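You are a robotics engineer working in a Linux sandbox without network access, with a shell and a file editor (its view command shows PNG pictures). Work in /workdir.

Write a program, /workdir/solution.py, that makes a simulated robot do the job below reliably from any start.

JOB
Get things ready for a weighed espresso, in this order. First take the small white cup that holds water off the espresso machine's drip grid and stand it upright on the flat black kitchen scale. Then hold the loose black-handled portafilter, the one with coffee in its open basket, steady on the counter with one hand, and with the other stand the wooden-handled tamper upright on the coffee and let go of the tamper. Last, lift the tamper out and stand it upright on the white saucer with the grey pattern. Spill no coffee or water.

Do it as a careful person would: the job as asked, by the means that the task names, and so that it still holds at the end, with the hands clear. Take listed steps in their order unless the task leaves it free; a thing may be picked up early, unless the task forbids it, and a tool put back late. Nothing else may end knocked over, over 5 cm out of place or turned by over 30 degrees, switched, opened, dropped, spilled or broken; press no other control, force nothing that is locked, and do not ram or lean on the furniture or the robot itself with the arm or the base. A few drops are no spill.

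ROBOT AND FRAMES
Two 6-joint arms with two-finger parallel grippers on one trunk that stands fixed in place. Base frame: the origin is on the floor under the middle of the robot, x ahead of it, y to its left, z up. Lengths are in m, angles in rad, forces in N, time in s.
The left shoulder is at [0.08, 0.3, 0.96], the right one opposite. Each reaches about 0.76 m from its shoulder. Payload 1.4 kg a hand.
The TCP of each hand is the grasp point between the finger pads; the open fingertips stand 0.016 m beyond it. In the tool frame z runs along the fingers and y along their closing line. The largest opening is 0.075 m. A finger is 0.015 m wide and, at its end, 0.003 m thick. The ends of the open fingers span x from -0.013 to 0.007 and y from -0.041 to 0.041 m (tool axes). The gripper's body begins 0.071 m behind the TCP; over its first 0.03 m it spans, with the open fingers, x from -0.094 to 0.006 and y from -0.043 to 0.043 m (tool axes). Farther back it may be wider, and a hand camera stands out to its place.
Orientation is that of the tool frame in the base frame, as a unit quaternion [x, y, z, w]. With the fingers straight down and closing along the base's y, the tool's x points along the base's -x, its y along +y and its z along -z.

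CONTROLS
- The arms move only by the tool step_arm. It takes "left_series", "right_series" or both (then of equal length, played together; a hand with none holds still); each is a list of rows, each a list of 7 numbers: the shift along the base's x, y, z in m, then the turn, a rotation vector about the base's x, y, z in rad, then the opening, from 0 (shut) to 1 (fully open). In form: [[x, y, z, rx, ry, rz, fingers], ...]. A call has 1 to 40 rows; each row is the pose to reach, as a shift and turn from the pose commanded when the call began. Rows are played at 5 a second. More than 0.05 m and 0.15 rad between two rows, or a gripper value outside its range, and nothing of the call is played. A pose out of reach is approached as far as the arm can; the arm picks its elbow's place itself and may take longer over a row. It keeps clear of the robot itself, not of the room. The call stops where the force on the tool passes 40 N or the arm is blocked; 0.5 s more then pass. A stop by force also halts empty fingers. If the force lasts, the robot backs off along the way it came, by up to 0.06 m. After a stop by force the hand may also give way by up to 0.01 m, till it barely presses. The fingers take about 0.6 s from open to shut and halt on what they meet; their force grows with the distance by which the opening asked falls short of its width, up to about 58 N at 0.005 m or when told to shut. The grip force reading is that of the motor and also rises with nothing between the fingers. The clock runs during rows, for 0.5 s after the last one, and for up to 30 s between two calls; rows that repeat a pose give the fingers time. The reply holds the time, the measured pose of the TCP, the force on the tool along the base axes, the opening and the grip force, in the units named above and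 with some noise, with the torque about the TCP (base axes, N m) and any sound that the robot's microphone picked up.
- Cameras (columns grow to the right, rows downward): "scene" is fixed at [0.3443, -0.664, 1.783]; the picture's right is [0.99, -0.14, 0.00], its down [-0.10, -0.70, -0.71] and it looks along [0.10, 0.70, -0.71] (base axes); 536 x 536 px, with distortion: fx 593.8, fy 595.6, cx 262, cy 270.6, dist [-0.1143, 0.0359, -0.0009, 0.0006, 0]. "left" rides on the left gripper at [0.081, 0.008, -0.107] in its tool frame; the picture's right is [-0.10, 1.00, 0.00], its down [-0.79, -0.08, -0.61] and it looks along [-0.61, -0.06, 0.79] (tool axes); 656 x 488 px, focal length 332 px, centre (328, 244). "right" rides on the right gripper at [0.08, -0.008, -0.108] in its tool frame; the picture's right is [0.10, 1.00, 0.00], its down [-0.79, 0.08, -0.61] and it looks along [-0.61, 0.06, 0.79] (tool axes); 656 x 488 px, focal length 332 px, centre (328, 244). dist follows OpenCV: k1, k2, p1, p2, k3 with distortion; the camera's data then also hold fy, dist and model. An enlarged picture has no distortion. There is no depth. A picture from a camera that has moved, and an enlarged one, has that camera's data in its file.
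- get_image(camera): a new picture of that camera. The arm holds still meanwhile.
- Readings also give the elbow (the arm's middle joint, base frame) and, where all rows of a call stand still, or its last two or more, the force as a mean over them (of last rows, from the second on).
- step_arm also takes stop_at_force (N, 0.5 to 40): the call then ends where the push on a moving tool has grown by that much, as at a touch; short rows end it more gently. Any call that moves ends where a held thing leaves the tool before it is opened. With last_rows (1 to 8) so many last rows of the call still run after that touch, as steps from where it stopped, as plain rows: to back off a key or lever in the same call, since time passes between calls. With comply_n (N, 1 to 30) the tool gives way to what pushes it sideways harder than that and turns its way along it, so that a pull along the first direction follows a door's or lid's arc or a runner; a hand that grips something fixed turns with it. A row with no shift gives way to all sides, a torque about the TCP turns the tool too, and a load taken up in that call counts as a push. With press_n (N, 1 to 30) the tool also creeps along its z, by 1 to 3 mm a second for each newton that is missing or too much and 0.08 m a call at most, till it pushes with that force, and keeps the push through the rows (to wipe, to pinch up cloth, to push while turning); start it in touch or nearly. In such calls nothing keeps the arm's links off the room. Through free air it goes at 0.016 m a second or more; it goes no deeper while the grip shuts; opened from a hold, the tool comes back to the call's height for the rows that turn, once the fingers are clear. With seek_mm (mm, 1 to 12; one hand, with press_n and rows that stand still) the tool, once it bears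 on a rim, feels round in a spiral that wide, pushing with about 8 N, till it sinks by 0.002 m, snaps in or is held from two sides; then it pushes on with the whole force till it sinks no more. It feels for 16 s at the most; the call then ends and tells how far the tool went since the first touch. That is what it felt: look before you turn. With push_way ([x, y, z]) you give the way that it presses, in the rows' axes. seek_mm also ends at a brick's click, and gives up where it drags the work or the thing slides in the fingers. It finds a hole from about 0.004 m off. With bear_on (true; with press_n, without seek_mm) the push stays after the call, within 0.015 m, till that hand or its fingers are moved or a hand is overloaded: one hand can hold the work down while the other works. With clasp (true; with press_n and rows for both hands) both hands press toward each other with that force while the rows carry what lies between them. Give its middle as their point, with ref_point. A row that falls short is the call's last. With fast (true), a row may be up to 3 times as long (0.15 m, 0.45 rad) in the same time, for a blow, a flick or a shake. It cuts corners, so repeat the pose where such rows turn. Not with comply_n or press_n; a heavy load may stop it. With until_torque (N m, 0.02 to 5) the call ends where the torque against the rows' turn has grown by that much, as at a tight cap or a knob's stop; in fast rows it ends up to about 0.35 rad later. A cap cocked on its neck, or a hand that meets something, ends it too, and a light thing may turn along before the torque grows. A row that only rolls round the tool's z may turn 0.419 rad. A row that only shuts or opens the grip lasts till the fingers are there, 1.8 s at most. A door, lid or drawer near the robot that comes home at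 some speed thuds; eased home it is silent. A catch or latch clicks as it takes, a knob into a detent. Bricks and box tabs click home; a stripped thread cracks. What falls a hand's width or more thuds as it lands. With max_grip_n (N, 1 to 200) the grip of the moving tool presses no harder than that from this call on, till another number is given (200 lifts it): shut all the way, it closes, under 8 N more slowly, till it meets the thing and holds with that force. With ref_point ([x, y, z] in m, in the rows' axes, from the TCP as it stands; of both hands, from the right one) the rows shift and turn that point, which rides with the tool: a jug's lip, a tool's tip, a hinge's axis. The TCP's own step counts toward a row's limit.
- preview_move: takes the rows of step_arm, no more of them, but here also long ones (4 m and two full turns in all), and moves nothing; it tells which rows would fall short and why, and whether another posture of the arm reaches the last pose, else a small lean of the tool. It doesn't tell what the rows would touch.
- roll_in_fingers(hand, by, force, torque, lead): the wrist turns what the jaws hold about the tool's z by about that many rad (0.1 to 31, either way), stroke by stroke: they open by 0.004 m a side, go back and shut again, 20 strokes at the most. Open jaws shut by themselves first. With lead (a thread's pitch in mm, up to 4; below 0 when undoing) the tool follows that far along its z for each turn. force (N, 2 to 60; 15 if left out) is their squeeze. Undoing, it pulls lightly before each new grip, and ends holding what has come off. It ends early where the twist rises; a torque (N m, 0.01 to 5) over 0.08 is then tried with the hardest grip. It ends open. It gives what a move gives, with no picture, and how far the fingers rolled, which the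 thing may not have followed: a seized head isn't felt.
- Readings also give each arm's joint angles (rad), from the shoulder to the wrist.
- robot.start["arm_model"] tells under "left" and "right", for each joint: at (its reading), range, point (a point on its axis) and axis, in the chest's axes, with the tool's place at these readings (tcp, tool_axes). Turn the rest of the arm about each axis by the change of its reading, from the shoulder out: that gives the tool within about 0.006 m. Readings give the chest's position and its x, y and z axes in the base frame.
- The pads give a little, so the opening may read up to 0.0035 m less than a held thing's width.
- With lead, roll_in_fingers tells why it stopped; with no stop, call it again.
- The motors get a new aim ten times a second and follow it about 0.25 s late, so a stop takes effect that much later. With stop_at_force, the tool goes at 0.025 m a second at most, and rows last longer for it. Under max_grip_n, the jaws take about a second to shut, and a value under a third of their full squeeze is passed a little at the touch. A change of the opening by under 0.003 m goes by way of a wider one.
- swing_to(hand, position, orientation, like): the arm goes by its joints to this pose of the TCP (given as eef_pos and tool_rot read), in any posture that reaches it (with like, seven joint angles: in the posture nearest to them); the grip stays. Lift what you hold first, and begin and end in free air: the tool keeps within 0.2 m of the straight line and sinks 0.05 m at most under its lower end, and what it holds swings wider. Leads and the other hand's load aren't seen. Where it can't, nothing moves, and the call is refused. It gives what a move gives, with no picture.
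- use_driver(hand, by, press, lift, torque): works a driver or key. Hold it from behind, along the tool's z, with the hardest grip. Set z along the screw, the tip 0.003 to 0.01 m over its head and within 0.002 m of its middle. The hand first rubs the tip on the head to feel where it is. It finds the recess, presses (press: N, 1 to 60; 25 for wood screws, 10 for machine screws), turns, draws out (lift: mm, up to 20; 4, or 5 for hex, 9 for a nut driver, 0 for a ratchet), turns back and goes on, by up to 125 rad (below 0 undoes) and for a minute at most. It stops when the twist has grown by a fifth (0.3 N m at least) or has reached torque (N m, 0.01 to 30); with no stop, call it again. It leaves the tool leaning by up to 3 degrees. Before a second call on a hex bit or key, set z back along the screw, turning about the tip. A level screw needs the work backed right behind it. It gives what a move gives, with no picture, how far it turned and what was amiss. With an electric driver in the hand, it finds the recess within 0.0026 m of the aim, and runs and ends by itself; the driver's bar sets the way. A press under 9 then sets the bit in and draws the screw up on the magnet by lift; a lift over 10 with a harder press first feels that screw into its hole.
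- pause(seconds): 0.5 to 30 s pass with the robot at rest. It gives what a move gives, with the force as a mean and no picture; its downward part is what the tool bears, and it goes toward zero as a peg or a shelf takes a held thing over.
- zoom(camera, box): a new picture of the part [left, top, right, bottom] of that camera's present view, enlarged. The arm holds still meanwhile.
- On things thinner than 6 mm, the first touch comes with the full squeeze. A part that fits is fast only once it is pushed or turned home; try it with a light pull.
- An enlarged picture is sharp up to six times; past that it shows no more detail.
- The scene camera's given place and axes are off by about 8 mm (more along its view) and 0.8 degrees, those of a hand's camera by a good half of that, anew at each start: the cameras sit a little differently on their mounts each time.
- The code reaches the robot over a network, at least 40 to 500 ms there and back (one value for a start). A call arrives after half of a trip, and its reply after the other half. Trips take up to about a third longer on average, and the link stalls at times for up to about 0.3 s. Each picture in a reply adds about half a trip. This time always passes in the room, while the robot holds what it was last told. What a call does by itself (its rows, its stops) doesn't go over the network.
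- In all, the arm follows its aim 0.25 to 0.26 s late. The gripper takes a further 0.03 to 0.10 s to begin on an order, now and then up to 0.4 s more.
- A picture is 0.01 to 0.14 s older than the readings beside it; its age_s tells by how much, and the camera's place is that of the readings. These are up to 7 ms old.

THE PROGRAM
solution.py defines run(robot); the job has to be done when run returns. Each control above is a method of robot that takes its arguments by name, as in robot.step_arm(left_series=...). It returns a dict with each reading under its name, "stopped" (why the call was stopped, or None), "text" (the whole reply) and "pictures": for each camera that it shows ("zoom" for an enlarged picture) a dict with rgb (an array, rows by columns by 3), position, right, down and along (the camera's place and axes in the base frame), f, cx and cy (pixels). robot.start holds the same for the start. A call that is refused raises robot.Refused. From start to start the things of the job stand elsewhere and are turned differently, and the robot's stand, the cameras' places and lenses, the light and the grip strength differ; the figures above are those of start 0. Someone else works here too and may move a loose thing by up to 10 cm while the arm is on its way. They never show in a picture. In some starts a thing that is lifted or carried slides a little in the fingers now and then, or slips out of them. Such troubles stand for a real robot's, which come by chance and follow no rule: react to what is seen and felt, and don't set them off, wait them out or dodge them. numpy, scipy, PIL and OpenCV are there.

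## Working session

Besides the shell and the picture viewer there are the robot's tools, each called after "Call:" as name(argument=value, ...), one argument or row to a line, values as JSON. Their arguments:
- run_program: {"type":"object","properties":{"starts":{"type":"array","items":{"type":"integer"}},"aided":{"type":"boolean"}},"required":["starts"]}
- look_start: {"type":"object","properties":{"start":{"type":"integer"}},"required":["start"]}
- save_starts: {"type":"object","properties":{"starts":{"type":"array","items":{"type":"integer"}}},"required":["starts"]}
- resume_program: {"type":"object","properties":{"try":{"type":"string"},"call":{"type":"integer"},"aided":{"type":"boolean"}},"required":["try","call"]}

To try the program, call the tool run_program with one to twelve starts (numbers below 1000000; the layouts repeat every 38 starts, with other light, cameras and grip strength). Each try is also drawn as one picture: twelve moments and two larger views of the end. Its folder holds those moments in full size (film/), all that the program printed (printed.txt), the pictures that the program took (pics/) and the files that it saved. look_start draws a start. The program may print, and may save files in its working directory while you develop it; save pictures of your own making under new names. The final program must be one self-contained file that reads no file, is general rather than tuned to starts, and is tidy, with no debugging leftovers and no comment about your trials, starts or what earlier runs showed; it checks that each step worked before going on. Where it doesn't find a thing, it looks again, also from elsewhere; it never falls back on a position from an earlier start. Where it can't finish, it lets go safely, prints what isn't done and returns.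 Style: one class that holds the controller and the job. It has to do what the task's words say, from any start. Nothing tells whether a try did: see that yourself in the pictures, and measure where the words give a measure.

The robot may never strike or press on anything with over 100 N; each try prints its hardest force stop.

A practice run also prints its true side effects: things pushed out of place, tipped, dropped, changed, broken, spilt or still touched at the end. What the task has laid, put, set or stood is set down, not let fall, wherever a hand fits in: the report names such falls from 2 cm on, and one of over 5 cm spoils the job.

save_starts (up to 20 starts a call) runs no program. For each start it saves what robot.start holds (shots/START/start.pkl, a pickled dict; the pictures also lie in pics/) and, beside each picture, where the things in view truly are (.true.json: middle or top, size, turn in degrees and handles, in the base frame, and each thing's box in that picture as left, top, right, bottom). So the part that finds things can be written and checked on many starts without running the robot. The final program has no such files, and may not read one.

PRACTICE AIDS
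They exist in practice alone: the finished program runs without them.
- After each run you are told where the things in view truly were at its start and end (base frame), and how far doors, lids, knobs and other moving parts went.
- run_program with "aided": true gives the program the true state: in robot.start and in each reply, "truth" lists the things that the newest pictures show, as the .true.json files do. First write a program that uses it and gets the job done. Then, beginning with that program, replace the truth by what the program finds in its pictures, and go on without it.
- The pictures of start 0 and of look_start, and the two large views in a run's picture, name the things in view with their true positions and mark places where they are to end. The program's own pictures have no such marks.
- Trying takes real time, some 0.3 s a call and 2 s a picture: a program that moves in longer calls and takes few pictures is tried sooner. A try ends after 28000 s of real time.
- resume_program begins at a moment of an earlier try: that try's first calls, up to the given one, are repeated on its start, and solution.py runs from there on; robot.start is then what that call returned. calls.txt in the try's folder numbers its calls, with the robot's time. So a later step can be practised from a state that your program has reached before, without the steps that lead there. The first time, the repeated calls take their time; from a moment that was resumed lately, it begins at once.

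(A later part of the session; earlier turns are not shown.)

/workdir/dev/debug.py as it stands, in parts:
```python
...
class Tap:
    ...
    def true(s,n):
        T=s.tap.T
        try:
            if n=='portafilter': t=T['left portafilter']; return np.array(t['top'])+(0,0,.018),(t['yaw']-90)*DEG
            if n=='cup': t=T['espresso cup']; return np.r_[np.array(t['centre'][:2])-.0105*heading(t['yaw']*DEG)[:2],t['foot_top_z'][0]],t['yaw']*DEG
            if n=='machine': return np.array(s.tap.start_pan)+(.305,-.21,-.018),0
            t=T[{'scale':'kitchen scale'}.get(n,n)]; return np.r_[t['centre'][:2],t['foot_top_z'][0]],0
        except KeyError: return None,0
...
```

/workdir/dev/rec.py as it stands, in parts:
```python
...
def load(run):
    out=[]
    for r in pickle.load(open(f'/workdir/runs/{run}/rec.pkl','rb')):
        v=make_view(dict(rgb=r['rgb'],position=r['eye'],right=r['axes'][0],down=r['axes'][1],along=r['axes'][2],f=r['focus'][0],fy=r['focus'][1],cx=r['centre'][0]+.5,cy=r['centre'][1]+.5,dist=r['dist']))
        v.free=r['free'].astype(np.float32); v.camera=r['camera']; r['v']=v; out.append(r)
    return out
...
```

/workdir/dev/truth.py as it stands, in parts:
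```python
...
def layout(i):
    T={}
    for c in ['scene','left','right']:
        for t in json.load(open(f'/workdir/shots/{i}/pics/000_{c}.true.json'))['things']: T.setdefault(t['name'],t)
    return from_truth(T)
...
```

```bash
cd /workdir/dev; cat debug.py rec.py truth.py ../solution.py; cat /tmp/study.py; cat /tmp/s1.py
```

```text
"Logging wrapper for development."
import pickle, time, os, traceback
from core import *
np.set_printoptions(precision=4,suppress=True,linewidth=200)
class Tap:
    def __init__(s,robot,owner): s.r=robot; s.start=robot.start; s.Refused=robot.Refused; s.o=owner; s.T={}; s.n=0; s.take(robot.start)
    def take(s,r):
        for t in r.get('truth') or []:
            if t['name']=='portafilter' and t['centre'][2]>1.08: continue
            s.T[t['name']]=t
        return r
    def __getattr__(s,k):
        def call(**a):
            r=s.take(getattr(s.r,k)(**a)); s.n+=1
            if k=='step_arm':
                h='left' if 'left_series' in a else 'right'; rows=a[h+'_series']
                ex={x:r[x] for x in r if ' ' in x and 'joint angles' not in x and 'chest' not in x and 'joints allow' not in x and 'mean force' not in x and 'stops so' not in x}
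                s.o.log('   #%d t%.1f %s n%d d'%(s.n,r['time'],h[0],len(rows)),np.round(np.array(rows[-1][:3])*1e3,1),'p',r[h+'_eef_pos'],'F',r[h+'_contact_force'],'w',r[h+'_gripper_width'],r[h+'_grasp_force'],{x:a[x] for x in a if 'series' not in x} or '',r['stopped'] or '',ex or '')
            return r
        return call
def debugged(Base):
  class Dbg(Base):
    def __init__(s,robot):
        s.logf=open('log.txt','w'); s.k=0; s.t0=time.time(); s.tap=Tap(robot,s); os.makedirs('fits',exist_ok=True); s.recs=[]
        super().__init__(s.tap)
    def log(s,*a): print(*a,file=s.logf,flush=True)
    def true(s,n):
        T=s.tap.T
        try:
            if n=='portafilter': t=T['left portafilter']; return np.array(t['top'])+(0,0,.018),(t['yaw']-90)*DEG
            if n=='cup': t=T['espresso cup']; return np.r_[np.array(t['centre'][:2])-.0105*heading(t['yaw']*DEG)[:2],t['foot_top_z'][0]],t['yaw']*DEG
            if n=='machine': return np.array(s.tap.start_pan)+(.305,-.21,-.018),0
            t=T[{'scale':'kitchen scale'}.get(n,n)]; return np.r_[t['centre'][:2],t['foot_top_z'][0]],0
        except KeyError: return None,0
    def view(s,camera,picture=None):
        v=super().view(camera,picture); v.call=s.tap.n; return v
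    def note(s,v,name,matches,best):
        s.k+=1
        s.log('  see %d (#%d) %s %s'%(s.k,v.call,v.camera,name),' '.join('[q%.2f s%.2f v%.2f]'%(f.quality,f.score,f.share) for f in matches),
              *( ['d',np.round((best.place-s.pose(name)[0])*1e3,1),'r',np.round(rotvec(best.rot@s.pose(name)[1].T)/DEG,1),'sd',np.round(np.sqrt(np.diag(best.cov))[:3]*1e3,1)] if best and name in s.known else [best.place] if best else []))
        cv2.imwrite('fits/%03d_%s_%s.jpg'%(s.k,v.camera,name),draw(v,[best])[...,::-1])
        s.recs.append(dict(k=s.k,call=v.call,camera=v.camera,name=name,eye=v.eye,axes=v.axes,focus=v.focus,centre=v.centre,dist=v.dist,rgb=v.rgb,free=v.free>0,true=s.true(name) if s.tap.T else None,
             found=best and (best.place,best.rot,best.quality),prior=s.pose(name) if name in s.known else None))
    def learn(s,v,name,found):
        super().learn(v,name,found); e=s.state[s.slot[v.camera]]; t=s.true(name)[0] if s.tap.T else None
        s.log('     ->',s.pose(name)[0],'' if t is None else 'err %s'%np.round((s.pose(name)[0]-t)*1e3,1),'cam b',np.round(e[:3]*1e3,1),'w',np.round(e[3:]/DEG,1))
    def save(s):
        if os.path.exists('/workdir/dev/KEEP'): pickle.dump(s.recs,open('rec.pkl','wb'))
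        s.log('real %.0f s, calls %d'%(time.time()-s.t0,s.tap.n))
    def seed(s):
        "the rough places from the truth, for experiments"
        s.tap.start_pan=s.tap.T['kitchen scale pan']['top']
        for n in THINGS:
            p,y=s.true(n)
            if p is None and n=='cup': p,y=s.true('machine')[0]+(-.0095,.1774,.1),-98*DEG
            s.put(n,p,turn(y*Z),.004)
    def show(s,tag=''):
        s.log('**',tag,*['%s %s y%d t%s'%(t['name'],t['centre'],t['yaw'],t.get('tilt')) for t in s.tap.T.values() if t['name'] in('espresso cup','tamper','portafilter')])
  return Dbg
from core import *
import pickle
def load(run):
    out=[]
    for r in pickle.load(open(f'/workdir/runs/{run}/rec.pkl','rb')):
        v=make_view(dict(rgb=r['rgb'],position=r['eye'],right=r['axes'][0],down=r['axes'][1],along=r['axes'][2],f=r['focus'][0],fy=r['focus'][1],cx=r['centre'][0]+.5,cy=r['centre'][1]+.5,dist=r['dist']))
        v.free=r['free'].astype(np.float32); v.camera=r['camera']; r['v']=v; out.append(r)
    return out
def crop(v,f,P,half=110,zoom=3,dots=True):
    im=draw(v,[f] if dots else [],zoom=zoom); u,w=(project(v,P)*zoom).astype(int); h=half*zoom
    im=np.pad(im,((h,h),(h,h),(0,0))); return im[w:w+2*h,u:u+2*h]
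import json,numpy as np
def layout(i):
    T={}
    for c in ['scene','left','right']:
        for t in json.load(open(f'/workdir/shots/{i}/pics/000_{c}.true.json'))['things']: T.setdefault(t['name'],t)
    return from_truth(T)
def from_truth(T):
    o=np.array(T['kitchen scale pan']['top'])-[.478,.28,.923]
    return dict(o=o,cup=o+[.7735,.2474,1.005],scale=o+[.46,.28,.923],tamper=np.r_[T['tamper']['centre'][:2],.905],saucer=np.r_[T['saucer']['centre'][:2],.905],
      basket=np.r_[T['left portafilter']['top'][:2],.973],yaw=np.radians(T['left portafilter']['yaw']-90))
import sys; sys.path.insert(0,'/workdir/dev')
from debug import *
def run(robot):
    b=debugged(Core)(robot)
    try:
        for h in SIDE: b.view(h,robot.start['pictures'][h]); b.log(h,b.mount[h].shift,b.mount[h].quality)
        b.view('scene'); b.seed()
        for h in SIDE: b.travel(h,*b.parked(h,-.4*SIDE[h]))
        for c in CAMERAS:
            v=b.view(c)
            for n in('scale','tamper','portafilter','saucer'): b.look(v,n)
        P=b.pose('portafilter')[0]
        for h in SIDE:
            base=vec(.06,.3*SIDE[h],0); az=np.arctan2(*(P-base)[1::-1])
            for dy,pitch,back in((0,60,.12),(0,60,.06),(.5,50,.06),(-.5,50,.06),(0,42,.07),(0,72,.07)):
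                R=aim(az+dy,pitch*DEG); p=P-R[:,2]*back+.03*Z
                if b.clearance(h,p[None],R[None])[0]<.012: b.log('skip',h,dy,pitch); continue
                b.travel(h,p,R); b.look(b.view(h),'portafilter')
            b.travel(h,*b.parked(h,.3*SIDE[h]))
        h='left'; C=b.pose('cup')[0]
        for yaw,pitch,back,up in((0,40,.3,.05),(-10,30,.2,.03),(-20,20,.14,.02),(0,25,.12,.02),(-25,12,.1,0),(-10,12,.07,0)):
            R=aim(yaw*DEG,pitch*DEG); p=C+(.04+up)*Z-heading(yaw*DEG)*back
            if b.clearance(h,p[None],R[None])[0]<.012: b.log('skip',h,yaw,pitch); continue
            b.travel(h,p,R); b.look(b.view(h),'cup')
        b.travel(h,*b.parked(h))
    except Exception: b.log(traceback.format_exc()); print('EXC')
    b.save()
import sys; sys.path.insert(0,'/workdir/dev')
from geo import *
from truth import layout
np.set_printoptions(precision=3,suppress=True,linewidth=170)
def machine(o):
    L=[block((.695,-.16,.9),(.9,.615,1.008)),block((.86,-.16,.9),(1.3,.615,1.4)),rod((.783,.07,1.135),(.607,.101,1.112),.016),
       rod((.747,-.12,1.187),(.73,-.125,1.03),.008),rod((.78,.235,1.1),(.8,.235,1.3),.012),block((.59,.06,.9),(.73,.2,.94)),rod((.598,-.43,.9),(.598,-.43,1.015),.05),
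       block((.68,-.8,.9),(.9,-.47,1.02)),rod((.6,-.58,.9),(.6,-.58,.97),.035)]
    for y in(.07,.392): L+=[rod((.783,y,1.12),(.783,y,1.31),.058),rod((.783,y,1.31),(.68,y+.055,1.32),.014)]
    return [(c+o,a,h,r) for c,a,h,r in L]
def clear(h,q,w,solids):
    c,r=balls(h,q,w); return np.min([(distance(s,c)-r).min(-1) for s in solids],0)
def holds(h,W,b,yaw):
    d,g,be,fl=grid([.075,.09,.105,.12,.135],np.arange(-50,51,10)*DEG,np.arange(20,161,10)*DEG,[1,-1])
    a=unit(heading(yaw)-.25*Z); y0=heading(yaw+np.pi/2); y=apply(turn(g[:,None]*a),y0); dn=np.cross(y,a); 
    z=a*np.cos(be)[:,None]+dn*np.sin(be)[:,None]; y=y*fl[:,None]; R=np.stack([np.cross(y,z),y,z],-1)
    P=b+heading(yaw)*d[:,None]+Z*(-.039-.25*(d-.107))[:,None]-apply(R,vec(-.002,0,.003))
    q,sp=inverse(h,P,R); k=sp>.008; q,d,g,be,fl,sp=[v[k] for v in(q,d,g,be,fl,sp)]
    c,r=balls(h,q,.045); cnt=block((.31+W['o'][0],-2,.5),(1.3,2,.905))
    dc=distance(cnt,c)-r; cl=np.minimum(dc[:,:FINGERS].min(1)+.012,dc[:,FINGERS:].min(1))
    S=machine(W['o']); cl=np.minimum(cl,clear(h,q,.045,S)-.005)
    S=[rod(b-.06*Z,b,.04),rod(b,b+.11*Z,.03),rod(W['saucer'],W['saucer']+.016*Z,.06),block(W['scale']-(.11,.085,.02),W['scale']+(.11,.085,0)),rod(W['scale']+.018*X,W['scale']+.018*X+.055*Z,.045)]
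    cl=np.minimum(cl,clear(h,q,.045,S)+.003)
    hd=rod(b+heading(yaw)*.04-.022*Z,b+heading(yaw)*.176-.056*Z,.016); cl=np.minimum(cl,(distance(hd,c[:,FINGERS:])-r[FINGERS:]).min(1)+.005)
    ct=clear(h,q,.045,[rod(W['tamper'],W['tamper']+.086*Z,.029)])
    k=cl>.012
    return q[k],cl[k],np.c_[d,g/DEG,be/DEG,fl][k],ct[k]
def tamps(h,W,foot,w=.06,lift=.035,extra=[]):
    yaw,p=grid(np.arange(-120,121,10)*DEG,np.arange(20,91,5)*DEG); R=aim(yaw,p); cl=1; Q=[]
    for dz in(0,lift):
        q,sp=inverse(h,foot+(.072+dz)*Z-apply(R,vec(-.004,0,-.002)),R); Q.append(q)
        cl=np.minimum(cl,np.where(sp>.008,clear(h,q,w,machine(W['o'])+[block((.31+W['o'][0],-2,.5),(1.3,2,.905))]+extra)-.005,-1))
    return Q[0],cl,np.c_[yaw,p]/DEG
def pair(h,W,b,yaw):
    qh,ch,ph,ct=holds(h,W,b,yaw); t=OTHER[h]
    qt,c2,pt=tamps(t,W,b-.018*Z,extra=[rod(b+heading(yaw)*.04-.022*Z,b+heading(yaw)*.176-.056*Z,.016)]); k=(c2>.012)&(pt[:,1]>=30); qt,c2,pt=qt[k],c2[k],pt[k]
    if not len(qh) or not len(qt): return None,len(qh),len(qt)
    i=np.random.default_rng(0).permutation(len(qh))[:150]; qh,ch,ph,ct=qh[i],ch[i],ph[i],ct[i]
    A,ra=balls(h,qh,.03); B,rb=balls(t,qt,.06); B=B.astype('f4'); best=None
    M=np.array([ (norm(B[:,:,None]-a.astype('f4'))-ra-rb[:,None]).min((1,2)) for a in A])
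    S=np.minimum(np.minimum(M-.01,ch[:,None]),c2[None]); S=np.minimum(S,.025)-.00015*abs(ph[:,1:2])-.0001*abs(pt[None,:,1]-60)
    i,j=np.unravel_index(S.argmax(),S.shape)
    return (round(float(S[i,j]),3),ph[i],pt[j],round(float(M[i,j]),3),round(float(ct[i]),3)),len(qh),len(qt)
if __name__=='__main__':
  for s in range(38):
    W=layout(s); out=[]
    for h in SIDE:
        r,n1,n2=pair(h,W,W['basket'],W['yaw']); t=OTHER[h]
        rng=lambda f:(lambda q,c,p:'%d-%d'%(p[c>.012,1].min(),p[c>.012,1].max()) if (c>.012).any() else '-')(*tamps(t,W,f))
        out.append('%s holds: %s pick %s sau %s'%(h[0],('%.3f d%.3f g%d b%d f%d | y%d p%d gap%.3f ct%.2f'%(r[0],*r[1],*r[2],r[3],r[4]) if r else f'none {n1} {n2}'),rng(W['tamper']),rng(W['saucer'])))
    print(s,'%4d'%(W['yaw']/DEG),W['basket'][:2],' || '.join(out),flush=True)
import sys; sys.path.insert(0,'/workdir/dev'); sys.path.insert(0,'/workdir')
from things import *
from truth import layout
import pickle,time
from mont import mont
rng=np.random.default_rng(0); ims=[]
for s in range(int(sys.argv[1]),int(sys.argv[2])):
    W=layout(s); v=make_view(pickle.load(open(f'/workdir/shots/{s}/start.pkl','rb'))['pictures']['scene']); W['portafilter']=W['basket']; out=[]; F=[]; t=time.time()
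    for n,m in THINGS.items():
        span=vec(.17,1.0,0,{'portafilter':np.pi,'cup':np.pi,'scale':.3}.get(n,0)); c=vec(.48,0,COUNTER+m.height,0)
        if n=='cup': c[:2]=W['o'][:2]+(.77,.23); span[:2]=.07,.38
        res=[]
        for p,sc in search(v,m.probes,c,span,m.gap,rng):
            f=fit(v,edges_of(v,m),p[:3],turn(p[3]*Z),vec(.02,.02,.01,.02,.02,.1),vec(.004,.004,.004,.01,.01,.04),rng)
            res.append((sc,f.quality if f else 0,norm(p[:2]-W[n][:2]),f))
        F.append(res[0][3])
        out.append(n[:4]+' '+' '.join('%.2f/%.2f%s'%(a,b,'*' if d<.05 else ' ') for a,b,d,_ in res[:2]))
    print(s,' | '.join(out),'%.1fs'%(time.time()-t),flush=True); ims.append(draw(v,F))
mont(ims[:12],'/tmp/a.png',4,.9)
```

```bash
cd /workdir; cat mont.py; cat tab.py; ls runs; python -c "
import sys; sys.path.insert(0,'dev')
from truth import *
np.set_printoptions(precision=3,suppress=True,linewidth=170)
for s in range(38):
    W=layout(s); print(s,'o',W['o'][:2],'pf',W['basket'][:2],'%4d'%np.degrees(W['yaw']),'tamper',W['tamper'][:2],'saucer',W['saucer'][:2])
"
```

```text
import sys
from PIL import Image
def mont(files,out,cols=3,scale=1.0):
    ims=[Image.open(f).convert('RGB') if isinstance(f,str) else Image.fromarray(f) for f in files]
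    w=int(max(i.width for i in ims)*scale); h=int(max(i.height for i in ims)*scale)
    rows=(len(ims)+cols-1)//cols
    W=Image.new('RGB',(w*cols,h*rows))
    for k,im in enumerate(ims):
        if scale!=1: im=im.resize((int(im.width*scale),int(im.height*scale)),Image.LANCZOS)
        W.paste(im,(k%cols*w,k//cols*h))
    W.save(out)
if __name__=='__main__':
    mont(sys.argv[4:],sys.argv[1],int(sys.argv[2]),float(sys.argv[3]))
import json,pickle,sys,glob,numpy as np
for i in sorted(int(d.split('/')[1]) for d in glob.glob('shots/*')):
    T={}
    for c in ['scene','left','right']:
        for t in json.load(open(f'shots/{i}/pics/000_{c}.true.json'))['things']: T.setdefault(t['name'],t)
    s=pickle.load(open(f'shots/{i}/start.pkl','rb'))
    def f(n,k='centre'):
        t=T.get(n)
        if not t: return '   -   '
        return '%.3f %.3f %.3f y%d'%(*t.get('centre',t.get('top')),t['yaw'])
    print(i,'cup',f('espresso cup'),'|pan',f('kitchen scale pan'),'|bask',f('left portafilter'),'|tamp',f('tamper'),'|sau',f('saucer'))
print()
names=set()
for i in sorted(int(d.split('/')[1]) for d in glob.glob('shots/*')):
    s=pickle.load(open(f'shots/{i}/start.pkl','rb'))
    for c in ['scene','left','right']:
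        for t in json.load(open(f'shots/{i}/pics/000_{c}.true.json'))['things']: names.add(t['name'])
    p=s['pictures']['scene']
    print(i,s['left_eef_pos'],s['right_eef_pos'],s['chest position'],p['position'],p['f'],p['rgb'].shape,s['pictures']['left']['f'],s['pictures']['left']['rgb'].shape, p.get('model'), s['pictures']['left'].get('dist'))
print(names)
002_start5
004_start0
004_start10
004_start5
005_start0
006_start0
007_start0
008_start10
008_start35
009_start10
009_start35
010_start0
010_start10
0 o [0. 0.] pf [ 0.51  -0.002]    2 tamper [0.452 0.105] saucer [ 0.446 -0.167]
1 o [ 0.  -0.3] pf [ 0.481 -0.3  ] -180 tamper [ 0.492 -0.176] saucer [ 0.432 -0.456]
2 o [0.  0.1] pf [0.511 0.138]  -87 tamper [0.398 0.234] saucer [ 0.448 -0.158]
3 o [0.  0.1] pf [0.481 0.1  ] -180 tamper [0.487 0.246] saucer [ 0.469 -0.143]
4 o [ 0.  -0.1] pf [ 0.481 -0.1  ] -180 tamper [0.437 0.005] saucer [ 0.369 -0.224]
5 o [ 0.  -0.1] pf [ 0.518 -0.105] -182 tamper [0.346 0.039] saucer [ 0.528 -0.325]
6 o [ 0.  -0.1] pf [ 0.418 -0.116]    2 tamper [ 0.539 -0.013] saucer [ 0.508 -0.272]
7 o [0.  0.1] pf [0.481 0.1  ] -180 tamper [0.359 0.194] saucer [ 0.502 -0.039]
8 o [ 0.  -0.1] pf [ 0.399 -0.179]   20 tamper [ 0.469 -0.016] saucer [ 0.395 -0.347]
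9 o [0.  0.1] pf [0.481 0.1  ] -180 tamper [0.379 0.192] saucer [ 0.532 -0.091]
10 o [0. 0.] pf [ 0.514 -0.011] -188 tamper [0.406 0.141] saucer [ 0.531 -0.151]
11 o [ 0.  -0.1] pf [ 0.481 -0.1  ] -180 tamper [0.425 0.025] saucer [ 0.557 -0.284]
12 o [ 0.  -0.3] pf [ 0.523 -0.264]  -90 tamper [ 0.504 -0.157] saucer [ 0.384 -0.507]
13 o [0.  0.1] pf [0.481 0.1  ] -180 tamper [0.381 0.243] saucer [ 0.528 -0.08 ]
14 o [0. 0.] pf [ 0.494 -0.024]    3 tamper [0.353 0.107] saucer [ 0.534 -0.227]
15 o [0. 0.] pf [ 0.449 -0.052]    7 tamper [0.34  0.121] saucer [ 0.386 -0.199]
16 o [0. 0.] pf [0.538 0.018] -172 tamper [0.483 0.124] saucer [ 0.37  -0.243]
17 o [ 0.  -0.6] pf [ 0.369 -0.671]   -4 tamper [ 0.339 -0.506] saucer [ 0.443 -0.865]
18 o [0. 0.] pf [ 0.509 -0.044]    8 tamper [0.386 0.138] saucer [ 0.422 -0.194]
19 o [0.  0.1] pf [0.503 0.117]   -6 tamper [0.354 0.12 ] saucer [ 0.409 -0.05 ]
20 o [ 0.  -0.1] pf [ 0.536 -0.11 ] -180 tamper [0.483 0.007] saucer [ 0.365 -0.24 ]
21 o [ 0.  -0.1] pf [ 0.548 -0.111] -148 tamper [ 0.437 -0.003] saucer [ 0.521 -0.356]
22 o [ 0.  -0.1] pf [ 0.444 -0.105]   -5 tamper [0.44 0.05] saucer [ 0.448 -0.388]
23 o [0.  0.1] pf [0.492 0.008]    4 tamper [0.488 0.177] saucer [ 0.438 -0.178]
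24 o [0.  0.1] pf [0.481 0.1  ] -180 tamper [0.495 0.224] saucer [ 0.536 -0.065]
25 o [0.  0.1] pf [0.48  0.077] -181 tamper [0.51  0.205] saucer [ 0.492 -0.052]
26 o [0. 0.] pf [ 0.54  -0.008] -180 tamper [0.386 0.116] saucer [ 0.537 -0.181]
27 o [0. 0.] pf [ 0.428 -0.036]   16 tamper [0.416 0.143] saucer [ 0.541 -0.245]
28 o [ 0.   -0.05] pf [ 0.529 -0.052] -174 tamper [0.49  0.054] saucer [ 0.483 -0.316]
29 o [ 0.  -0.3] pf [ 0.386 -0.303]  -16 tamper [ 0.413 -0.198] saucer [ 0.454 -0.474]
30 o [ 0.  -0.1] pf [ 0.503 -0.093]   -4 tamper [ 0.394 -0.092] saucer [ 0.462 -0.231]
31 o [0.  0.1] pf [0.481 0.1  ] -180 tamper [0.402 0.232] saucer [ 0.427 -0.153]
32 o [0.  0.1] pf [0.548 0.076] -186 tamper [0.421 0.24 ] saucer [ 0.417 -0.098]
33 o [ 0.05 -0.05] pf [ 0.541 -0.096]   13 tamper [0.444 0.081] saucer [ 0.528 -0.241]
34 o [ 0.  -0.1] pf [ 0.481 -0.1  ] -180 tamper [0.35  0.004] saucer [ 0.485 -0.362]
35 o [0. 0.] pf [ 0.487 -0.02 ] -185 tamper [0.4   0.142] saucer [ 0.422 -0.263]
36 o [ 0.  -0.4] pf [ 0.48  -0.386]  -10 tamper [ 0.37  -0.283] saucer [ 0.525 -0.556]
37 o [0.  0.1] pf [0.539 0.074] -158 tamper [0.526 0.238] saucer [ 0.458 -0.128]
```

View /workdir/start0/pics/000_scene.png

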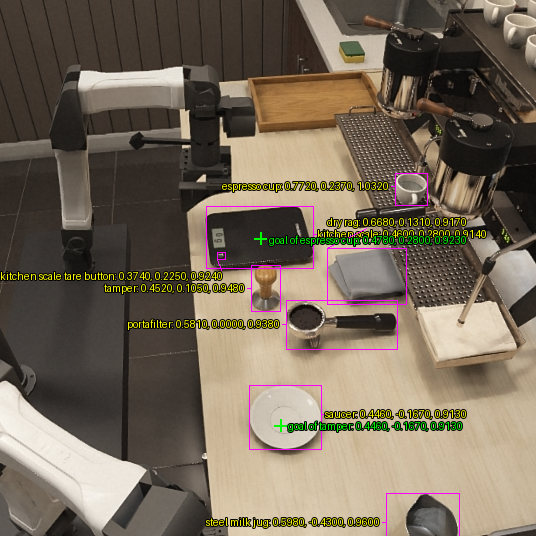

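```bash
cd /workdir; time python /tmp/study.py
```

```text
0    2 [ 0.51  -0.002] l holds: none 0 29 pick 25-50 sau 25-80 || r holds: -0.005 d0.075 g50 b50 f1 | y-59 p45 gap0.014 ct0.09 pick 25-75 sau 25-40
1 -180 [ 0.481 -0.3  ] l holds: 0.021 d0.075 g29 b140 f-1 | y20 p59 gap0.042 ct0.07 pick 25-75 sau 25-80 || r holds: none 245 0 pick 25-35 sau -
2  -87 [0.511 0.138] l holds: none 30 0 pick 20-35 sau 25-75 || r holds: 0.024 d0.120 g0 b119 f-1 | y-40 p59 gap0.057 ct0.19 pick 20-85 sau 25-45
3 -180 [0.481 0.1  ] l holds: 0.023 d0.105 g0 b130 f-1 | y50 p40 gap0.037 ct0.13 pick - sau 25-75 || r holds: 0.025 d0.120 g0 b130 f-1 | y-59 p59 gap0.060 ct0.14 pick 25-75 sau 25-45
4 -180 [ 0.481 -0.1  ] l holds: 0.025 d0.120 g0 b130 f-1 | y40 p59 gap0.044 ct0.07 pick 25-65 sau 20-90 || r holds: 0.023 d0.120 g0 b130 f-1 | y-59 p40 gap0.050 ct0.07 pick 25-70 sau 20-40
5 -182 [ 0.518 -0.105] l holds: 0.025 d0.120 g0 b130 f-1 | y40 p55 gap0.044 ct0.06 pick 20-75 sau 25-70 || r holds: 0.023 d0.120 g0 b130 f-1 | y-59 p35 gap0.047 ct0.06 pick 20-80 sau -
6    2 [ 0.418 -0.116] l holds: 0.010 d0.075 g-50 b70 f1 | y80 p55 gap0.028 ct-0.03 pick 25-50 sau 25-75 || r holds: 0.014 d0.075 g40 b80 f1 | y-70 p45 gap0.033 ct0.06 pick 25-50 sau -
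7 -180 [0.481 0.1  ] l holds: 0.023 d0.105 g0 b130 f-1 | y50 p40 gap0.037 ct0.02 pick 20-50 sau 25-59 || r holds: 0.025 d0.120 g0 b130 f-1 | y-59 p59 gap0.060 ct0.02 pick 20-90 sau 25-50
8   20 [ 0.399 -0.179] l holds: 0.014 d0.075 g-50 b90 f1 | y50 p59 gap0.033 ct-0.01 pick 25-65 sau 20-90 || r holds: 0.008 d0.075 g50 b70 f1 | y-59 p40 gap0.028 ct0.08 pick 25-59 sau -
9 -180 [0.481 0.1  ] l holds: 0.023 d0.105 g0 b130 f-1 | y50 p40 gap0.037 ct0.02 pick 20-45 sau 25-59 || r holds: 0.025 d0.120 g0 b130 f-1 | y-59 p59 gap0.060 ct0.03 pick 20-90 sau 25-40
10 -188 [ 0.514 -0.011] l holds: 0.024 d0.120 g0 b130 f-1 | y40 p50 gap0.056 ct0.06 pick 20-50 sau 25-65 || r holds: 0.024 d0.105 g0 b130 f-1 | y-59 p45 gap0.040 ct0.06 pick 20-80 sau 25-29
11 -180 [ 0.481 -0.1  ] l holds: 0.025 d0.120 g0 b130 f-1 | y40 p59 gap0.044 ct0.08 pick 25-65 sau 25-65 || r holds: 0.023 d0.120 g0 b140 f-1 | y-59 p40 gap0.068 ct0.08 pick 25-70 sau -
12  -90 [ 0.523 -0.264] l holds: none 0 70 pick 25-70 sau 20-80 || r holds: none 112 0 pick 25-35 sau -
13 -180 [0.481 0.1  ] l holds: 0.023 d0.105 g0 b130 f-1 | y50 p40 gap0.037 ct0.07 pick 20-35 sau 25-59 || r holds: 0.025 d0.120 g0 b130 f-1 | y-59 p59 gap0.060 ct0.07 pick 20-90 sau 25-45
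14    3 [ 0.494 -0.024] l holds: none 0 42 pick 20-65 sau 25-70 || r holds: -0.004 d0.075 g50 b59 f1 | y-80 p40 gap0.015 ct0.15 pick 20-85 sau -
15    7 [ 0.449 -0.052] l holds: 0.000 d0.075 g-50 b59 f1 | y0 p59 gap0.018 ct0.09 pick 20-59 sau 20-85 || r holds: 0.009 d0.075 g50 b70 f1 | y-70 p50 gap0.028 ct0.20 pick 20-90 sau 20-45
16 -172 [0.538 0.018] l holds: 0.023 d0.120 g0 b130 f-1 | y50 p40 gap0.042 ct0.08 pick 25-45 sau 20-90 || r holds: 0.024 d0.120 g0 b130 f-1 | y-50 p45 gap0.053 ct0.08 pick 25-70 sau 20-40
17   -4 [ 0.369 -0.671] l holds: none 0 62 pick 20-85 sau 25-25 || r holds: none 12 0 pick - sau -
18    8 [ 0.509 -0.044] l holds: none 0 40 pick 20-55 sau 20-80 || r holds: -0.003 d0.075 g50 b59 f1 | y-80 p35 gap0.017 ct0.20 pick 20-80 sau 20-40
19   -6 [0.503 0.117] l holds: none 0 4 pick 20-59 sau 20-75 || r holds: -0.004 d0.075 g50 b50 f1 | y-59 p55 gap0.014 ct0.04 pick 20-85 sau 20-65
20 -180 [ 0.536 -0.11 ] l holds: 0.024 d0.120 g0 b130 f-1 | y40 p50 gap0.037 ct0.07 pick 25-59 sau 20-90 || r holds: none 177 0 pick 25-59 sau 20-40
21 -148 [ 0.548 -0.111] l holds: 0.013 d0.105 g29 b110 f1 | y40 p50 gap0.029 ct0.08 pick 25-70 sau 25-70 || r holds: none 129 0 pick 25-65 sau -
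22   -5 [ 0.444 -0.105] l holds: -0.003 d0.075 g-50 b50 f1 | y-10 p55 gap0.015 ct0.04 pick 25-59 sau 25-80 || r holds: 0.013 d0.075 g40 b80 f1 | y-80 p40 gap0.035 ct0.12 pick 25-70 sau -
23    4 [0.492 0.008] l holds: 0.003 d0.075 g-50 b70 f1 | y80 p40 gap0.026 ct0.05 pick 25-35 sau 25-80 || r holds: -0.003 d0.075 g50 b59 f1 | y-90 p35 gap0.017 ct0.13 pick 25-75 sau 25-40
24 -180 [0.481 0.1  ] l holds: 0.023 d0.105 g0 b130 f-1 | y50 p40 gap0.037 ct0.12 pick 25-25 sau 25-55 || r holds: 0.025 d0.120 g0 b130 f-1 | y-59 p59 gap0.060 ct0.13 pick 25-75 sau 25-45
25 -181 [0.48  0.077] l holds: 0.024 d0.120 g0 b130 f-1 | y40 p45 gap0.038 ct0.14 pick 25-25 sau 25-65 || r holds: 0.025 d0.120 g0 b140 f-1 | y-59 p59 gap0.061 ct0.14 pick 25-70 sau 25-50
26 -180 [ 0.54  -0.008] l holds: 0.024 d0.120 g0 b130 f-1 | y40 p45 gap0.036 ct0.04 pick 20-59 sau 25-65 || r holds: 0.023 d0.120 g0 b130 f-1 | y-59 p40 gap0.050 ct0.04 pick 20-80 sau 25-25
27   16 [ 0.428 -0.036] l holds: 0.008 d0.075 g-50 b70 f1 | y100 p40 gap0.028 ct0.04 pick 20-50 sau 25-65 || r holds: 0.011 d0.075 g50 b70 f1 | y-70 p55 gap0.029 ct0.12 pick 20-80 sau -
28 -174 [ 0.529 -0.052] l holds: 0.024 d0.120 g0 b130 f-1 | y50 p50 gap0.047 ct0.09 pick 25-50 sau 25-75 || r holds: 0.023 d0.105 g0 b130 f-1 | y-50 p40 gap0.035 ct0.08 pick 25-65 sau -
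29  -16 [ 0.386 -0.303] l holds: none 0 108 pick 20-80 sau 25-75 || r holds: none 16 0 pick 20-40 sau -
30   -4 [ 0.503 -0.093] l holds: none 0 57 pick 20-80 sau 25-80 || r holds: 0.000 d0.075 g50 b70 f1 | y-70 p35 gap0.020 ct0.05 pick 20-59 sau 25-29
31 -180 [0.481 0.1  ] l holds: 0.023 d0.105 g0 b130 f-1 | y50 p40 gap0.037 ct0.07 pick 20-35 sau 25-80 || r holds: 0.025 d0.120 g0 b130 f-1 | y-59 p59 gap0.060 ct0.07 pick 20-85 sau 25-45
32 -186 [0.548 0.076] l holds: 0.020 d0.135 g0 b140 f-1 | y29 p35 gap0.041 ct0.07 pick 25-29 sau 20-80 || r holds: 0.023 d0.120 g0 b119 f-1 | y-59 p45 gap0.038 ct0.07 pick 20-80 sau 20-55
33   13 [ 0.541 -0.096] l holds: -0.005 d0.075 g-50 b50 f1 | y10 p45 gap0.014 ct0.06 pick 20-55 sau 25-70 || r holds: none 1 0 pick 20-75 sau -
34 -180 [ 0.481 -0.1  ] l holds: 0.025 d0.120 g0 b130 f-1 | y40 p59 gap0.044 ct0.03 pick 20-75 sau 25-75 || r holds: 0.023 d0.120 g0 b140 f-1 | y-59 p40 gap0.068 ct0.03 pick 20-75 sau -
35 -185 [ 0.487 -0.02 ] l holds: 0.025 d0.120 g0 b140 f-1 | y29 p55 gap0.040 ct0.09 pick 20-50 sau 20-80 || r holds: 0.024 d0.120 g0 b140 f-1 | y-50 p50 gap0.058 ct0.09 pick 20-80 sau 25-29
36  -10 [ 0.48  -0.386] l holds: none 0 83 pick 20-90 sau 25-55 || r holds: none 3 0 pick 20-29 sau -
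37 -158 [0.539 0.074] l holds: 0.016 d0.135 g10 b110 f1 | y50 p35 gap0.030 ct0.19 pick - sau 25-75 || r holds: 0.024 d0.120 g0 b119 f-1 | y-50 p50 gap0.041 ct0.16 pick 25-70 sau 25-45
real	0m35.866s
user	0m34.747s
sys	0m1.253s
```

```bash
cd /workdir; python -c "
import json
for t in json.load(open('shots/0/pics/000_scene.true.json'))['things']: print({k:v for k,v in t.items() if k!='box'})
"; cat /tmp/ba.py; ls runs/010_start0 runs/010_start0/fits; python tab.py | sed -n 40,78p | cut -c1-150
```

```text
{'name': 'espresso cup', 'centre': [0.772, 0.237, 1.032], 'size': [0.084, 0.063, 0.053], 'yaw': -98.0, 'tilt': 0, 'foot_top_z': [1.005, 1.058]}
{'name': 'kitchen scale pan', 'top': [0.478, 0.28, 0.923], 'size': [0.146, 0.14], 'yaw': -90.0}
{'name': 'portafilter', 'centre': [0.581, 0.0, 0.938], 'size': [0.085, 0.211, 0.073], 'yaw': 92.0, 'tilt': 2, 'foot_top_z': [0.899, 0.978], 'handles': [[0.617, 0.001, 0.934]]}
{'name': 'tamper', 'centre': [0.452, 0.105, 0.948], 'size': [0.057, 0.057, 0.086], 'yaw': 127.0, 'tilt': 0, 'foot_top_z': [0.905, 0.991]}
{'name': 'left portafilter', 'top': [0.51, -0.002, 0.955], 'size': [0.042, 0.042], 'yaw': 92.0}
{'name': 'saucer', 'centre': [0.446, -0.167, 0.913], 'size': [0.12, 0.118, 0.016], 'yaw': 158.0, 'tilt': 0, 'foot_top_z': [0.905, 0.921]}
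{'name': 'kitchen scale tare button', 'centre': [0.374, 0.225, 0.924], 'handles': [[0.374, 0.225, 0.926]], 'moves': 'slides', 'axis': [0.0, 0.0, -1.0], 'now': -0.0, 'shut_open': [0.0, 0.002]}
{'name': 'kitchen scale', 'centre': [0.46, 0.28, 0.914], 'size': [0.17, 0.22, 0.018], 'yaw': -90.0, 'tilt': 0, 'foot_top_z': [0.905, 0.923]}
{'name': 'steel milk jug', 'centre': [0.598, -0.43, 0.96], 'size': [0.125, 0.086, 0.11], 'yaw': -95.0, 'tilt': 0, 'foot_top_z': [0.905, 1.015], 'handles': [[0.593, -0.491, 0.975]]}
{'name': 'dry rag', 'centre': [0.668, 0.131, 0.917], 'corners': [[0.729, 0.077, 0.909], [0.728, 0.196, 0.916], [0.591, 0.169, 0.915], [0.616, 0.067, 0.932]], 'top_z': 0.939, 'own_corners': [[0.611, 0.19, 0.908], [0.607, 0.18, 0.914], [0.591, 0.169, 0.915], [0.612, 0.189, 0.924]], 'lies_open': 0.29}
import sys; sys.path.insert(0,'/workdir/dev'); sys.path.insert(0,'/workdir')
from rec import *
from mont import mont
import json
from PIL import Image
from truth import layout
np.set_printoptions(precision=2,suppress=True,linewidth=200)
rng=np.random.default_rng(0)
def tube(knots,n):
    rows=[]; knots=np.array(knots,float)/1000
    for a,b in zip(knots,knots[1:]):
        for t in (np.arange(n)+.5)/n:
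            at=a+(b-a)*t; rows+=[[*at[:3],*(w*unit(b[:3]-a[:3])),at[3],0] for w in(1,-1)]
    return np.array(rows)
def ring(R,z,t,n=90):
    h=hoop(0,(0,0,z),R,count=n); h[:,6]=t/1000; return h
def pf(t):
    return np.r_[ring(t[0],t[1],-t[2]),ring(35-t[3],-t[3],t[3]),tube([(60,0,t[4],t[5]),(128,0,t[6],t[7])],24),tube([(146,0,t[8],t[9]),(168,0,t[10],t[11])],8)]
def ba(views,model,t,sig,name,extra=None,it=10):
    t=np.array(t,float); t0=t.copy(); poses=[(p,R) for _,p,R in views]
    for k in range(it):
        H=np.diag(np.array(sig)**-2.); g=-(t-t0)/np.array(sig)**2; Q=[]; F=[]
        for i,(v,_,_) in enumerate(views):
            def E(p,R,tt=t):
                eye=(v.eye-p)@R; P,N=probe_edges(model(tt),eye)
                if extra: m=extra(eye); P,N=np.r_[P,m[0]],np.r_[N,m[1]]
                return p+P@R.T,N@R.T,1
            f=fit(v,E,*poses[i],vec(.01,.01,.01,.05,.05,.05),vec(.002,.002,.002,.02,.02,.02)*(k<3)+1e-5,rng); poses[i]=f.place,f.rot; Q.append(f.quality); F.append(f)
            P,N,_=E(*poses[i]); uv=project(v,P); ok=sample(v.free,uv)>.99; n=unit(project(v,P+1e-4*N)-uv)
            s=edge_strength(v,uv,n,5); peaks=(s[:,1:-1]>=s[:,:-2])&(s[:,1:-1]>s[:,2:]); at=(s[:,1:-1]*peaks*np.exp(-np.arange(-4,5)**2/25)).argmax(1); r=np.arange(len(s))
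            a,b,c=(s[r,at+j] for j in range(3)); off=at-4+np.clip(.5*(a-c)/np.minimum(a-2*b+c,-1e-6),-.5,.5); w=ok*peaks[r,at]*b**2/(b**2+.25)/(1+(off/(2.5 if k<5 else 1))**2)
            ways=[*np.eye(3),*(np.cross(ax,P-poses[i][0]) for ax in np.eye(3))]
            A=np.stack([((project(v,P+1e-5*x)-uv)*n).sum(1)/1e-5 for x in ways],1)
            B=np.stack([((project(v,E(*poses[i],t+.01*e)[0])-uv)*n).sum(1)/.01 for e in np.eye(len(t))],1)
            K=np.linalg.inv((A.T*w)@A+np.eye(6)); AB=(A.T*w)@B
            H+=(B.T*w)@B-AB.T@K@AB; g+=(B.T*w)@off-AB.T@K@((A.T*w)@off)
        t=t+np.linalg.solve(H,g); print(k,t,np.mean(Q).round(3))
    print(np.array(Q)); return t,F
def zoomload(s,n):
    j=json.load(open(f'/workdir/runs/004_start{s}/pics/{n:03d}_zoom.json')); j['rgb']=np.array(Image.open(f'/workdir/runs/004_start{s}/pics/{n:03d}_zoom.png').convert('RGB')); return make_view(j)
if __name__=='__main__':
    R=load('010_start0')+load('010_start10')
    views=[(r['v'],*r['found'][:2]) for r in R if r['name']=='portafilter' and r['found'] and r['k']>12]
    for s,d in((0,(12.7,15.3,-5.6)),(5,(2,4.5,17.9)),(10,(14,8.5,.3))): W=layout(s); views.append((zoomload(s,2),W['basket']+np.array(d)/1000,turn(W['yaw']*Z)))
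    t,F=ba(views,pf,[30,-1,1,1,-27,11,-44,12.5,-49,15.5,-54,15.5],[1]*4+[3]*8,'pf')
    for (v,_,_),f in list(zip(views,F))[-3:]: print(f.place,rotvec(turn(-np.arctan2(f.rot[1,0],f.rot[0,0])*Z)@f.rot)/DEG)
    mont([crop(views[i][0],F[i],F[i].place+F[i].rot@vec(.06,0,-.02),160,2) for i in(2,4,7,8,9,10)],'/tmp/a.png',3)
runs/010_start0:
calls.txt
film
film.png
fits
log.txt
pics
printed.txt
rec.pkl
solution.py

runs/010_start0/fits:
001_left_scale.jpg
002_left_tamper.jpg
003_left_portafilter.jpg
004_left_saucer.jpg
005_right_scale.jpg
006_right_tamper.jpg
007_right_portafilter.jpg
008_right_saucer.jpg
009_scene_scale.jpg
010_scene_tamper.jpg
011_scene_portafilter.jpg
012_scene_saucer.jpg
013_left_portafilter.jpg
014_left_portafilter.jpg
015_left_portafilter.jpg
016_left_portafilter.jpg
017_right_portafilter.jpg
018_right_portafilter.jpg
019_right_portafilter.jpg
020_left_cup.jpg
021_left_cup.jpg
022_left_cup.jpg
023_left_cup.jpg
024_left_cup.jpg
025_left_cup.jpg
026_left_cup.jpg
0 [0.3138, 0.3018, 1.033] [0.2363, -0.4633, 1.0346] [0.0001, 0.0001, 0.9599] [ 0.3443 -0.664   1.783 ] 593.8 (536, 536, 3) 332.1 (488, 656, 3) radial 
1 [0.3028, 0.3001, 1.033] [0.2363, -0.4642, 1.0344] [-0.0001, 0.0, 0.96] [ 0.9743 -0.376   1.8271] 535.5 (536, 536, 3) 332.1 (488, 656, 3) radial None
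2 [0.305, 0.2997, 1.0328] [0.2403, -0.4636, 1.0346] [-0.0, -0.0, 0.96] [ 0.2339 -0.494   1.8802] 533.6 (536, 536, 3) 332.1 (488, 656, 3) radial None
3 [0.3064, 0.2996, 1.0335] [0.2367, -0.4624, 1.0345] [-0.0, 0.0001, 0.96] [0.9901 0.6038 1.7141] 559.2 (536, 536, 3) 332.1 (488, 656, 3) radial None
4 [0.3061, 0.3028, 1.033] [0.237, -0.4622, 1.0346] [-0.0002, -0.0001, 0.96] [0.7626 0.3688 1.8098] 498.3 (536, 536, 3) 332.1 (488, 656, 3) radial None
5 [0.3033, 0.3023, 1.0332] [0.2369, -0.4624, 1.0347] [0.0, -0.0001, 0.96] [ 0.0512 -0.5406  1.7432] 411.2 (536, 536, 3) 332.1 (488, 656, 3) radial Non
6 [0.3062, 0.3024, 1.0331] [0.2366, -0.4631, 1.0348] [0.0, 0.0002, 0.96] [ 0.0698 -0.8805  1.9682] 602.6 (536, 536, 3) 332.1 (488, 656, 3) radial None
7 [0.3055, 0.3004, 1.0337] [0.2369, -0.4629, 1.0347] [-0.0001, 0.0002, 0.96] [1.0892 0.1299 1.8095] 601.5 (536, 536, 3) 332.1 (488, 656, 3) radial Non
8 [0.3053, 0.3006, 1.0329] [0.2379, -0.4608, 1.0337] [0.0002, 0.0, 0.9599] [0.457  0.521  1.7616] 437.6 (536, 536, 3) 332.1 (488, 656, 3) radial None
9 [0.3055, 0.3003, 1.0331] [0.2359, -0.4617, 1.0337] [0.0, 0.0, 0.9599] [ 0.3666 -0.576   1.8697] 609.5 (536, 536, 3) 332.1 (488, 656, 3) radial None
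10 [0.3028, 0.3001, 1.0326] [0.2368, -0.4621, 1.0347] [-0.0001, -0.0002, 0.9601] [0.5252 0.7433 1.5598] 439.8 (536, 536, 3) 332.1 (488, 656, 3) radial
11 [0.3065, 0.3003, 1.033] [0.2371, -0.4637, 1.0346] [0.0, 0.0001, 0.96] [ 0.1881 -1.0398  1.8399] 648.1 (536, 536, 3) 332.1 (488, 656, 3) radial None
12 [0.3061, 0.2996, 1.0334] [0.2367, -0.4636, 1.0347] [0.0001, -0.0001, 0.9601] [ 0.1279 -0.6557  1.7824] 474.7 (536, 536, 3) 332.1 (488, 656, 3) radi
13 [0.3054, 0.3026, 1.0337] [0.2363, -0.4592, 1.034] [0.0001, 0.0001, 0.9602] [0.9088 0.4904 1.8081] 525.0 (536, 536, 3) 332.1 (488, 656, 3) radial No
14 [0.3061, 0.3026, 1.0334] [0.2368, -0.4625, 1.0345] [0.0002, -0.0001, 0.9601] [ 0.4861 -0.7867  1.6489] 577.0 (536, 536, 3) 332.1 (488, 656, 3) radi
15 [0.3066, 0.3007, 1.0332] [0.238, -0.4614, 1.0341] [0.0001, 0.0002, 0.96] [ 0.4202 -0.7713  1.6706] 524.0 (536, 536, 3) 332.1 (488, 656, 3) radial N
16 [0.3057, 0.3004, 1.0331] [0.236, -0.4591, 1.0336] [-0.0001, 0.0001, 0.9599] [ 0.0844 -0.5305  1.7842] 387.9 (536, 536, 3) 332.1 (488, 656, 3) radia
17 [0.3066, 0.3022, 1.0328] [0.2368, -0.4643, 1.0344] [-0.0002, 0.0, 0.9601] [ 1.1099 -0.569   1.9632] 503.9 (536, 536, 3) 332.1 (488, 656, 3) radial 
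18 [0.306, 0.2979, 1.0329] [0.2361, -0.4633, 1.0343] [0.0, 0.0001, 0.96] [ 1.0889 -0.0458  1.7807] 539.9 (536, 536, 3) 332.1 (488, 656, 3) radial None
19 [0.3063, 0.2999, 1.0334] [0.2368, -0.4625, 1.0346] [0.0001, 0.0, 0.9601] [ 0.459  -0.8487  1.552 ] 636.5 (536, 536, 3) 332.1 (488, 656, 3) radial N
20 [0.306, 0.3002, 1.0332] [0.2367, -0.4637, 1.0349] [-0.0001, -0.0001, 0.9599] [ 0.5154 -0.8085  1.5942] 606.5 (536, 536, 3) 332.1 (488, 656, 3) radi
21 [0.3058, 0.2999, 1.0331] [0.2373, -0.4633, 1.0345] [-0.0001, -0.0001, 0.9601] [ 0.1148 -0.5982  1.7352] 418.3 (536, 536, 3) 332.1 (488, 656, 3) rad
22 [0.3065, 0.3021, 1.0332] [0.2369, -0.4612, 1.0337] [0.0, -0.0, 0.96] [ 0.4848 -0.9629  2.0028] 648.1 (536, 536, 3) 332.1 (488, 656, 3) radial None
23 [0.3057, 0.3004, 1.0328] [0.2376, -0.4626, 1.0347] [0.0001, -0.0001, 0.9599] [ 0.4552 -0.7402  1.7254] 579.7 (536, 536, 3) 332.1 (488, 656, 3) radi
24 [0.3054, 0.299, 1.0333] [0.2377, -0.4614, 1.0343] [-0.0001, -0.0001, 0.96] [0.689  0.6033 1.854 ] 545.7 (536, 536, 3) 332.1 (488, 656, 3) radial No
25 [0.3066, 0.3005, 1.0301] [0.2414, -0.4668, 1.0343] [0.0001, 0.0, 0.9601] [ 0.2303 -0.6737  1.7475] 648.1 (536, 536, 3) 332.1 (488, 656, 3) radial N
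26 [0.3088, 0.2999, 1.0331] [0.2366, -0.4627, 1.0345] [-0.0, 0.0, 0.96] [0.8283 0.4324 1.7924] 522.6 (536, 536, 3) 332.1 (488, 656, 3) radial None
27 [0.3058, 0.3014, 1.0334] [0.2393, -0.4627, 1.0348] [0.0, 0.0002, 0.9601] [1.0102 0.2167 1.8066] 513.1 (536, 536, 3) 332.1 (488, 656, 3) radial None
28 [0.3055, 0.302, 1.0329] [0.2369, -0.4629, 1.0344] [-0.0001, 0.0001, 0.96] [0.519  0.9431 1.8536] 648.1 (536, 536, 3) 332.1 (488, 656, 3) radial Non
29 [0.3061, 0.3014, 1.0322] [0.2369, -0.464, 1.0346] [-0.0001, 0.0001, 0.96] [0.4753 0.4527 1.7979] 500.3 (536, 536, 3) 332.1 (488, 656, 3) radial Non
30 [0.3032, 0.2999, 1.0327] [0.2366, -0.4626, 1.0342] [0.0001, 0.0, 0.9601] [0.5164 0.4478 1.8202] 455.9 (536, 536, 3) 332.1 (488, 656, 3) radial None
31 [0.3053, 0.2979, 1.0328] [0.2378, -0.461, 1.0337] [-0.0001, -0.0, 0.96] [0.8685 0.5851 1.7633] 494.4 (536, 536, 3) 332.1 (488, 656, 3) radial None
32 [0.3057, 0.2982, 1.0332] [0.2402, -0.4656, 1.0348] [-0.0003, -0.0, 0.96] [0.9003 0.7421 2.1028] 648.1 (536, 536, 3) 332.1 (488, 656, 3) radial None
33 [0.3065, 0.3001, 0.8843] [0.3031, -0.3023, 0.8845] [0.0, -0.0001, 0.9601] [0.6942 0.6885 1.6167] 516.7 (536, 536, 3) 332.1 (488, 656, 3) radial Non
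34 [0.3068, 0.2979, 1.0331] [0.2369, -0.4625, 1.0345] [-0.0001, -0.0001, 0.96] [0.723  0.4316 1.7683] 512.7 (536, 536, 3) 332.1 (488, 656, 3) radial N
35 [0.3054, 0.3003, 1.0327] [0.2358, -0.46, 1.0339] [0.0, -0.0, 0.96] [0.8977 0.3479 1.8163] 473.5 (536, 536, 3) 332.1 (488, 656, 3) radial None
36 [0.3058, 0.2982, 1.0335] [0.2364, -0.4627, 1.0346] [0.0, 0.0, 0.9599] [ 0.4573 -0.8218  1.7911] 498.3 (536, 536, 3) 332.1 (488, 656, 3) radial None
37 [0.3058, 0.2981, 1.033] [0.2377, -0.4608, 1.0339] [0.0002, -0.0, 0.9599] [0.4318 0.6116 1.8563] 465.4 (536, 536, 3) 332.1 (488, 656, 3) radial None
{'wooden tray', 'portafilter', 'kitchen scale pan', 'tamper', 'paper cup', 'dosing cup', 'espresso cup', 'left portafilter', 'saucer', 'kitchen scale 
```

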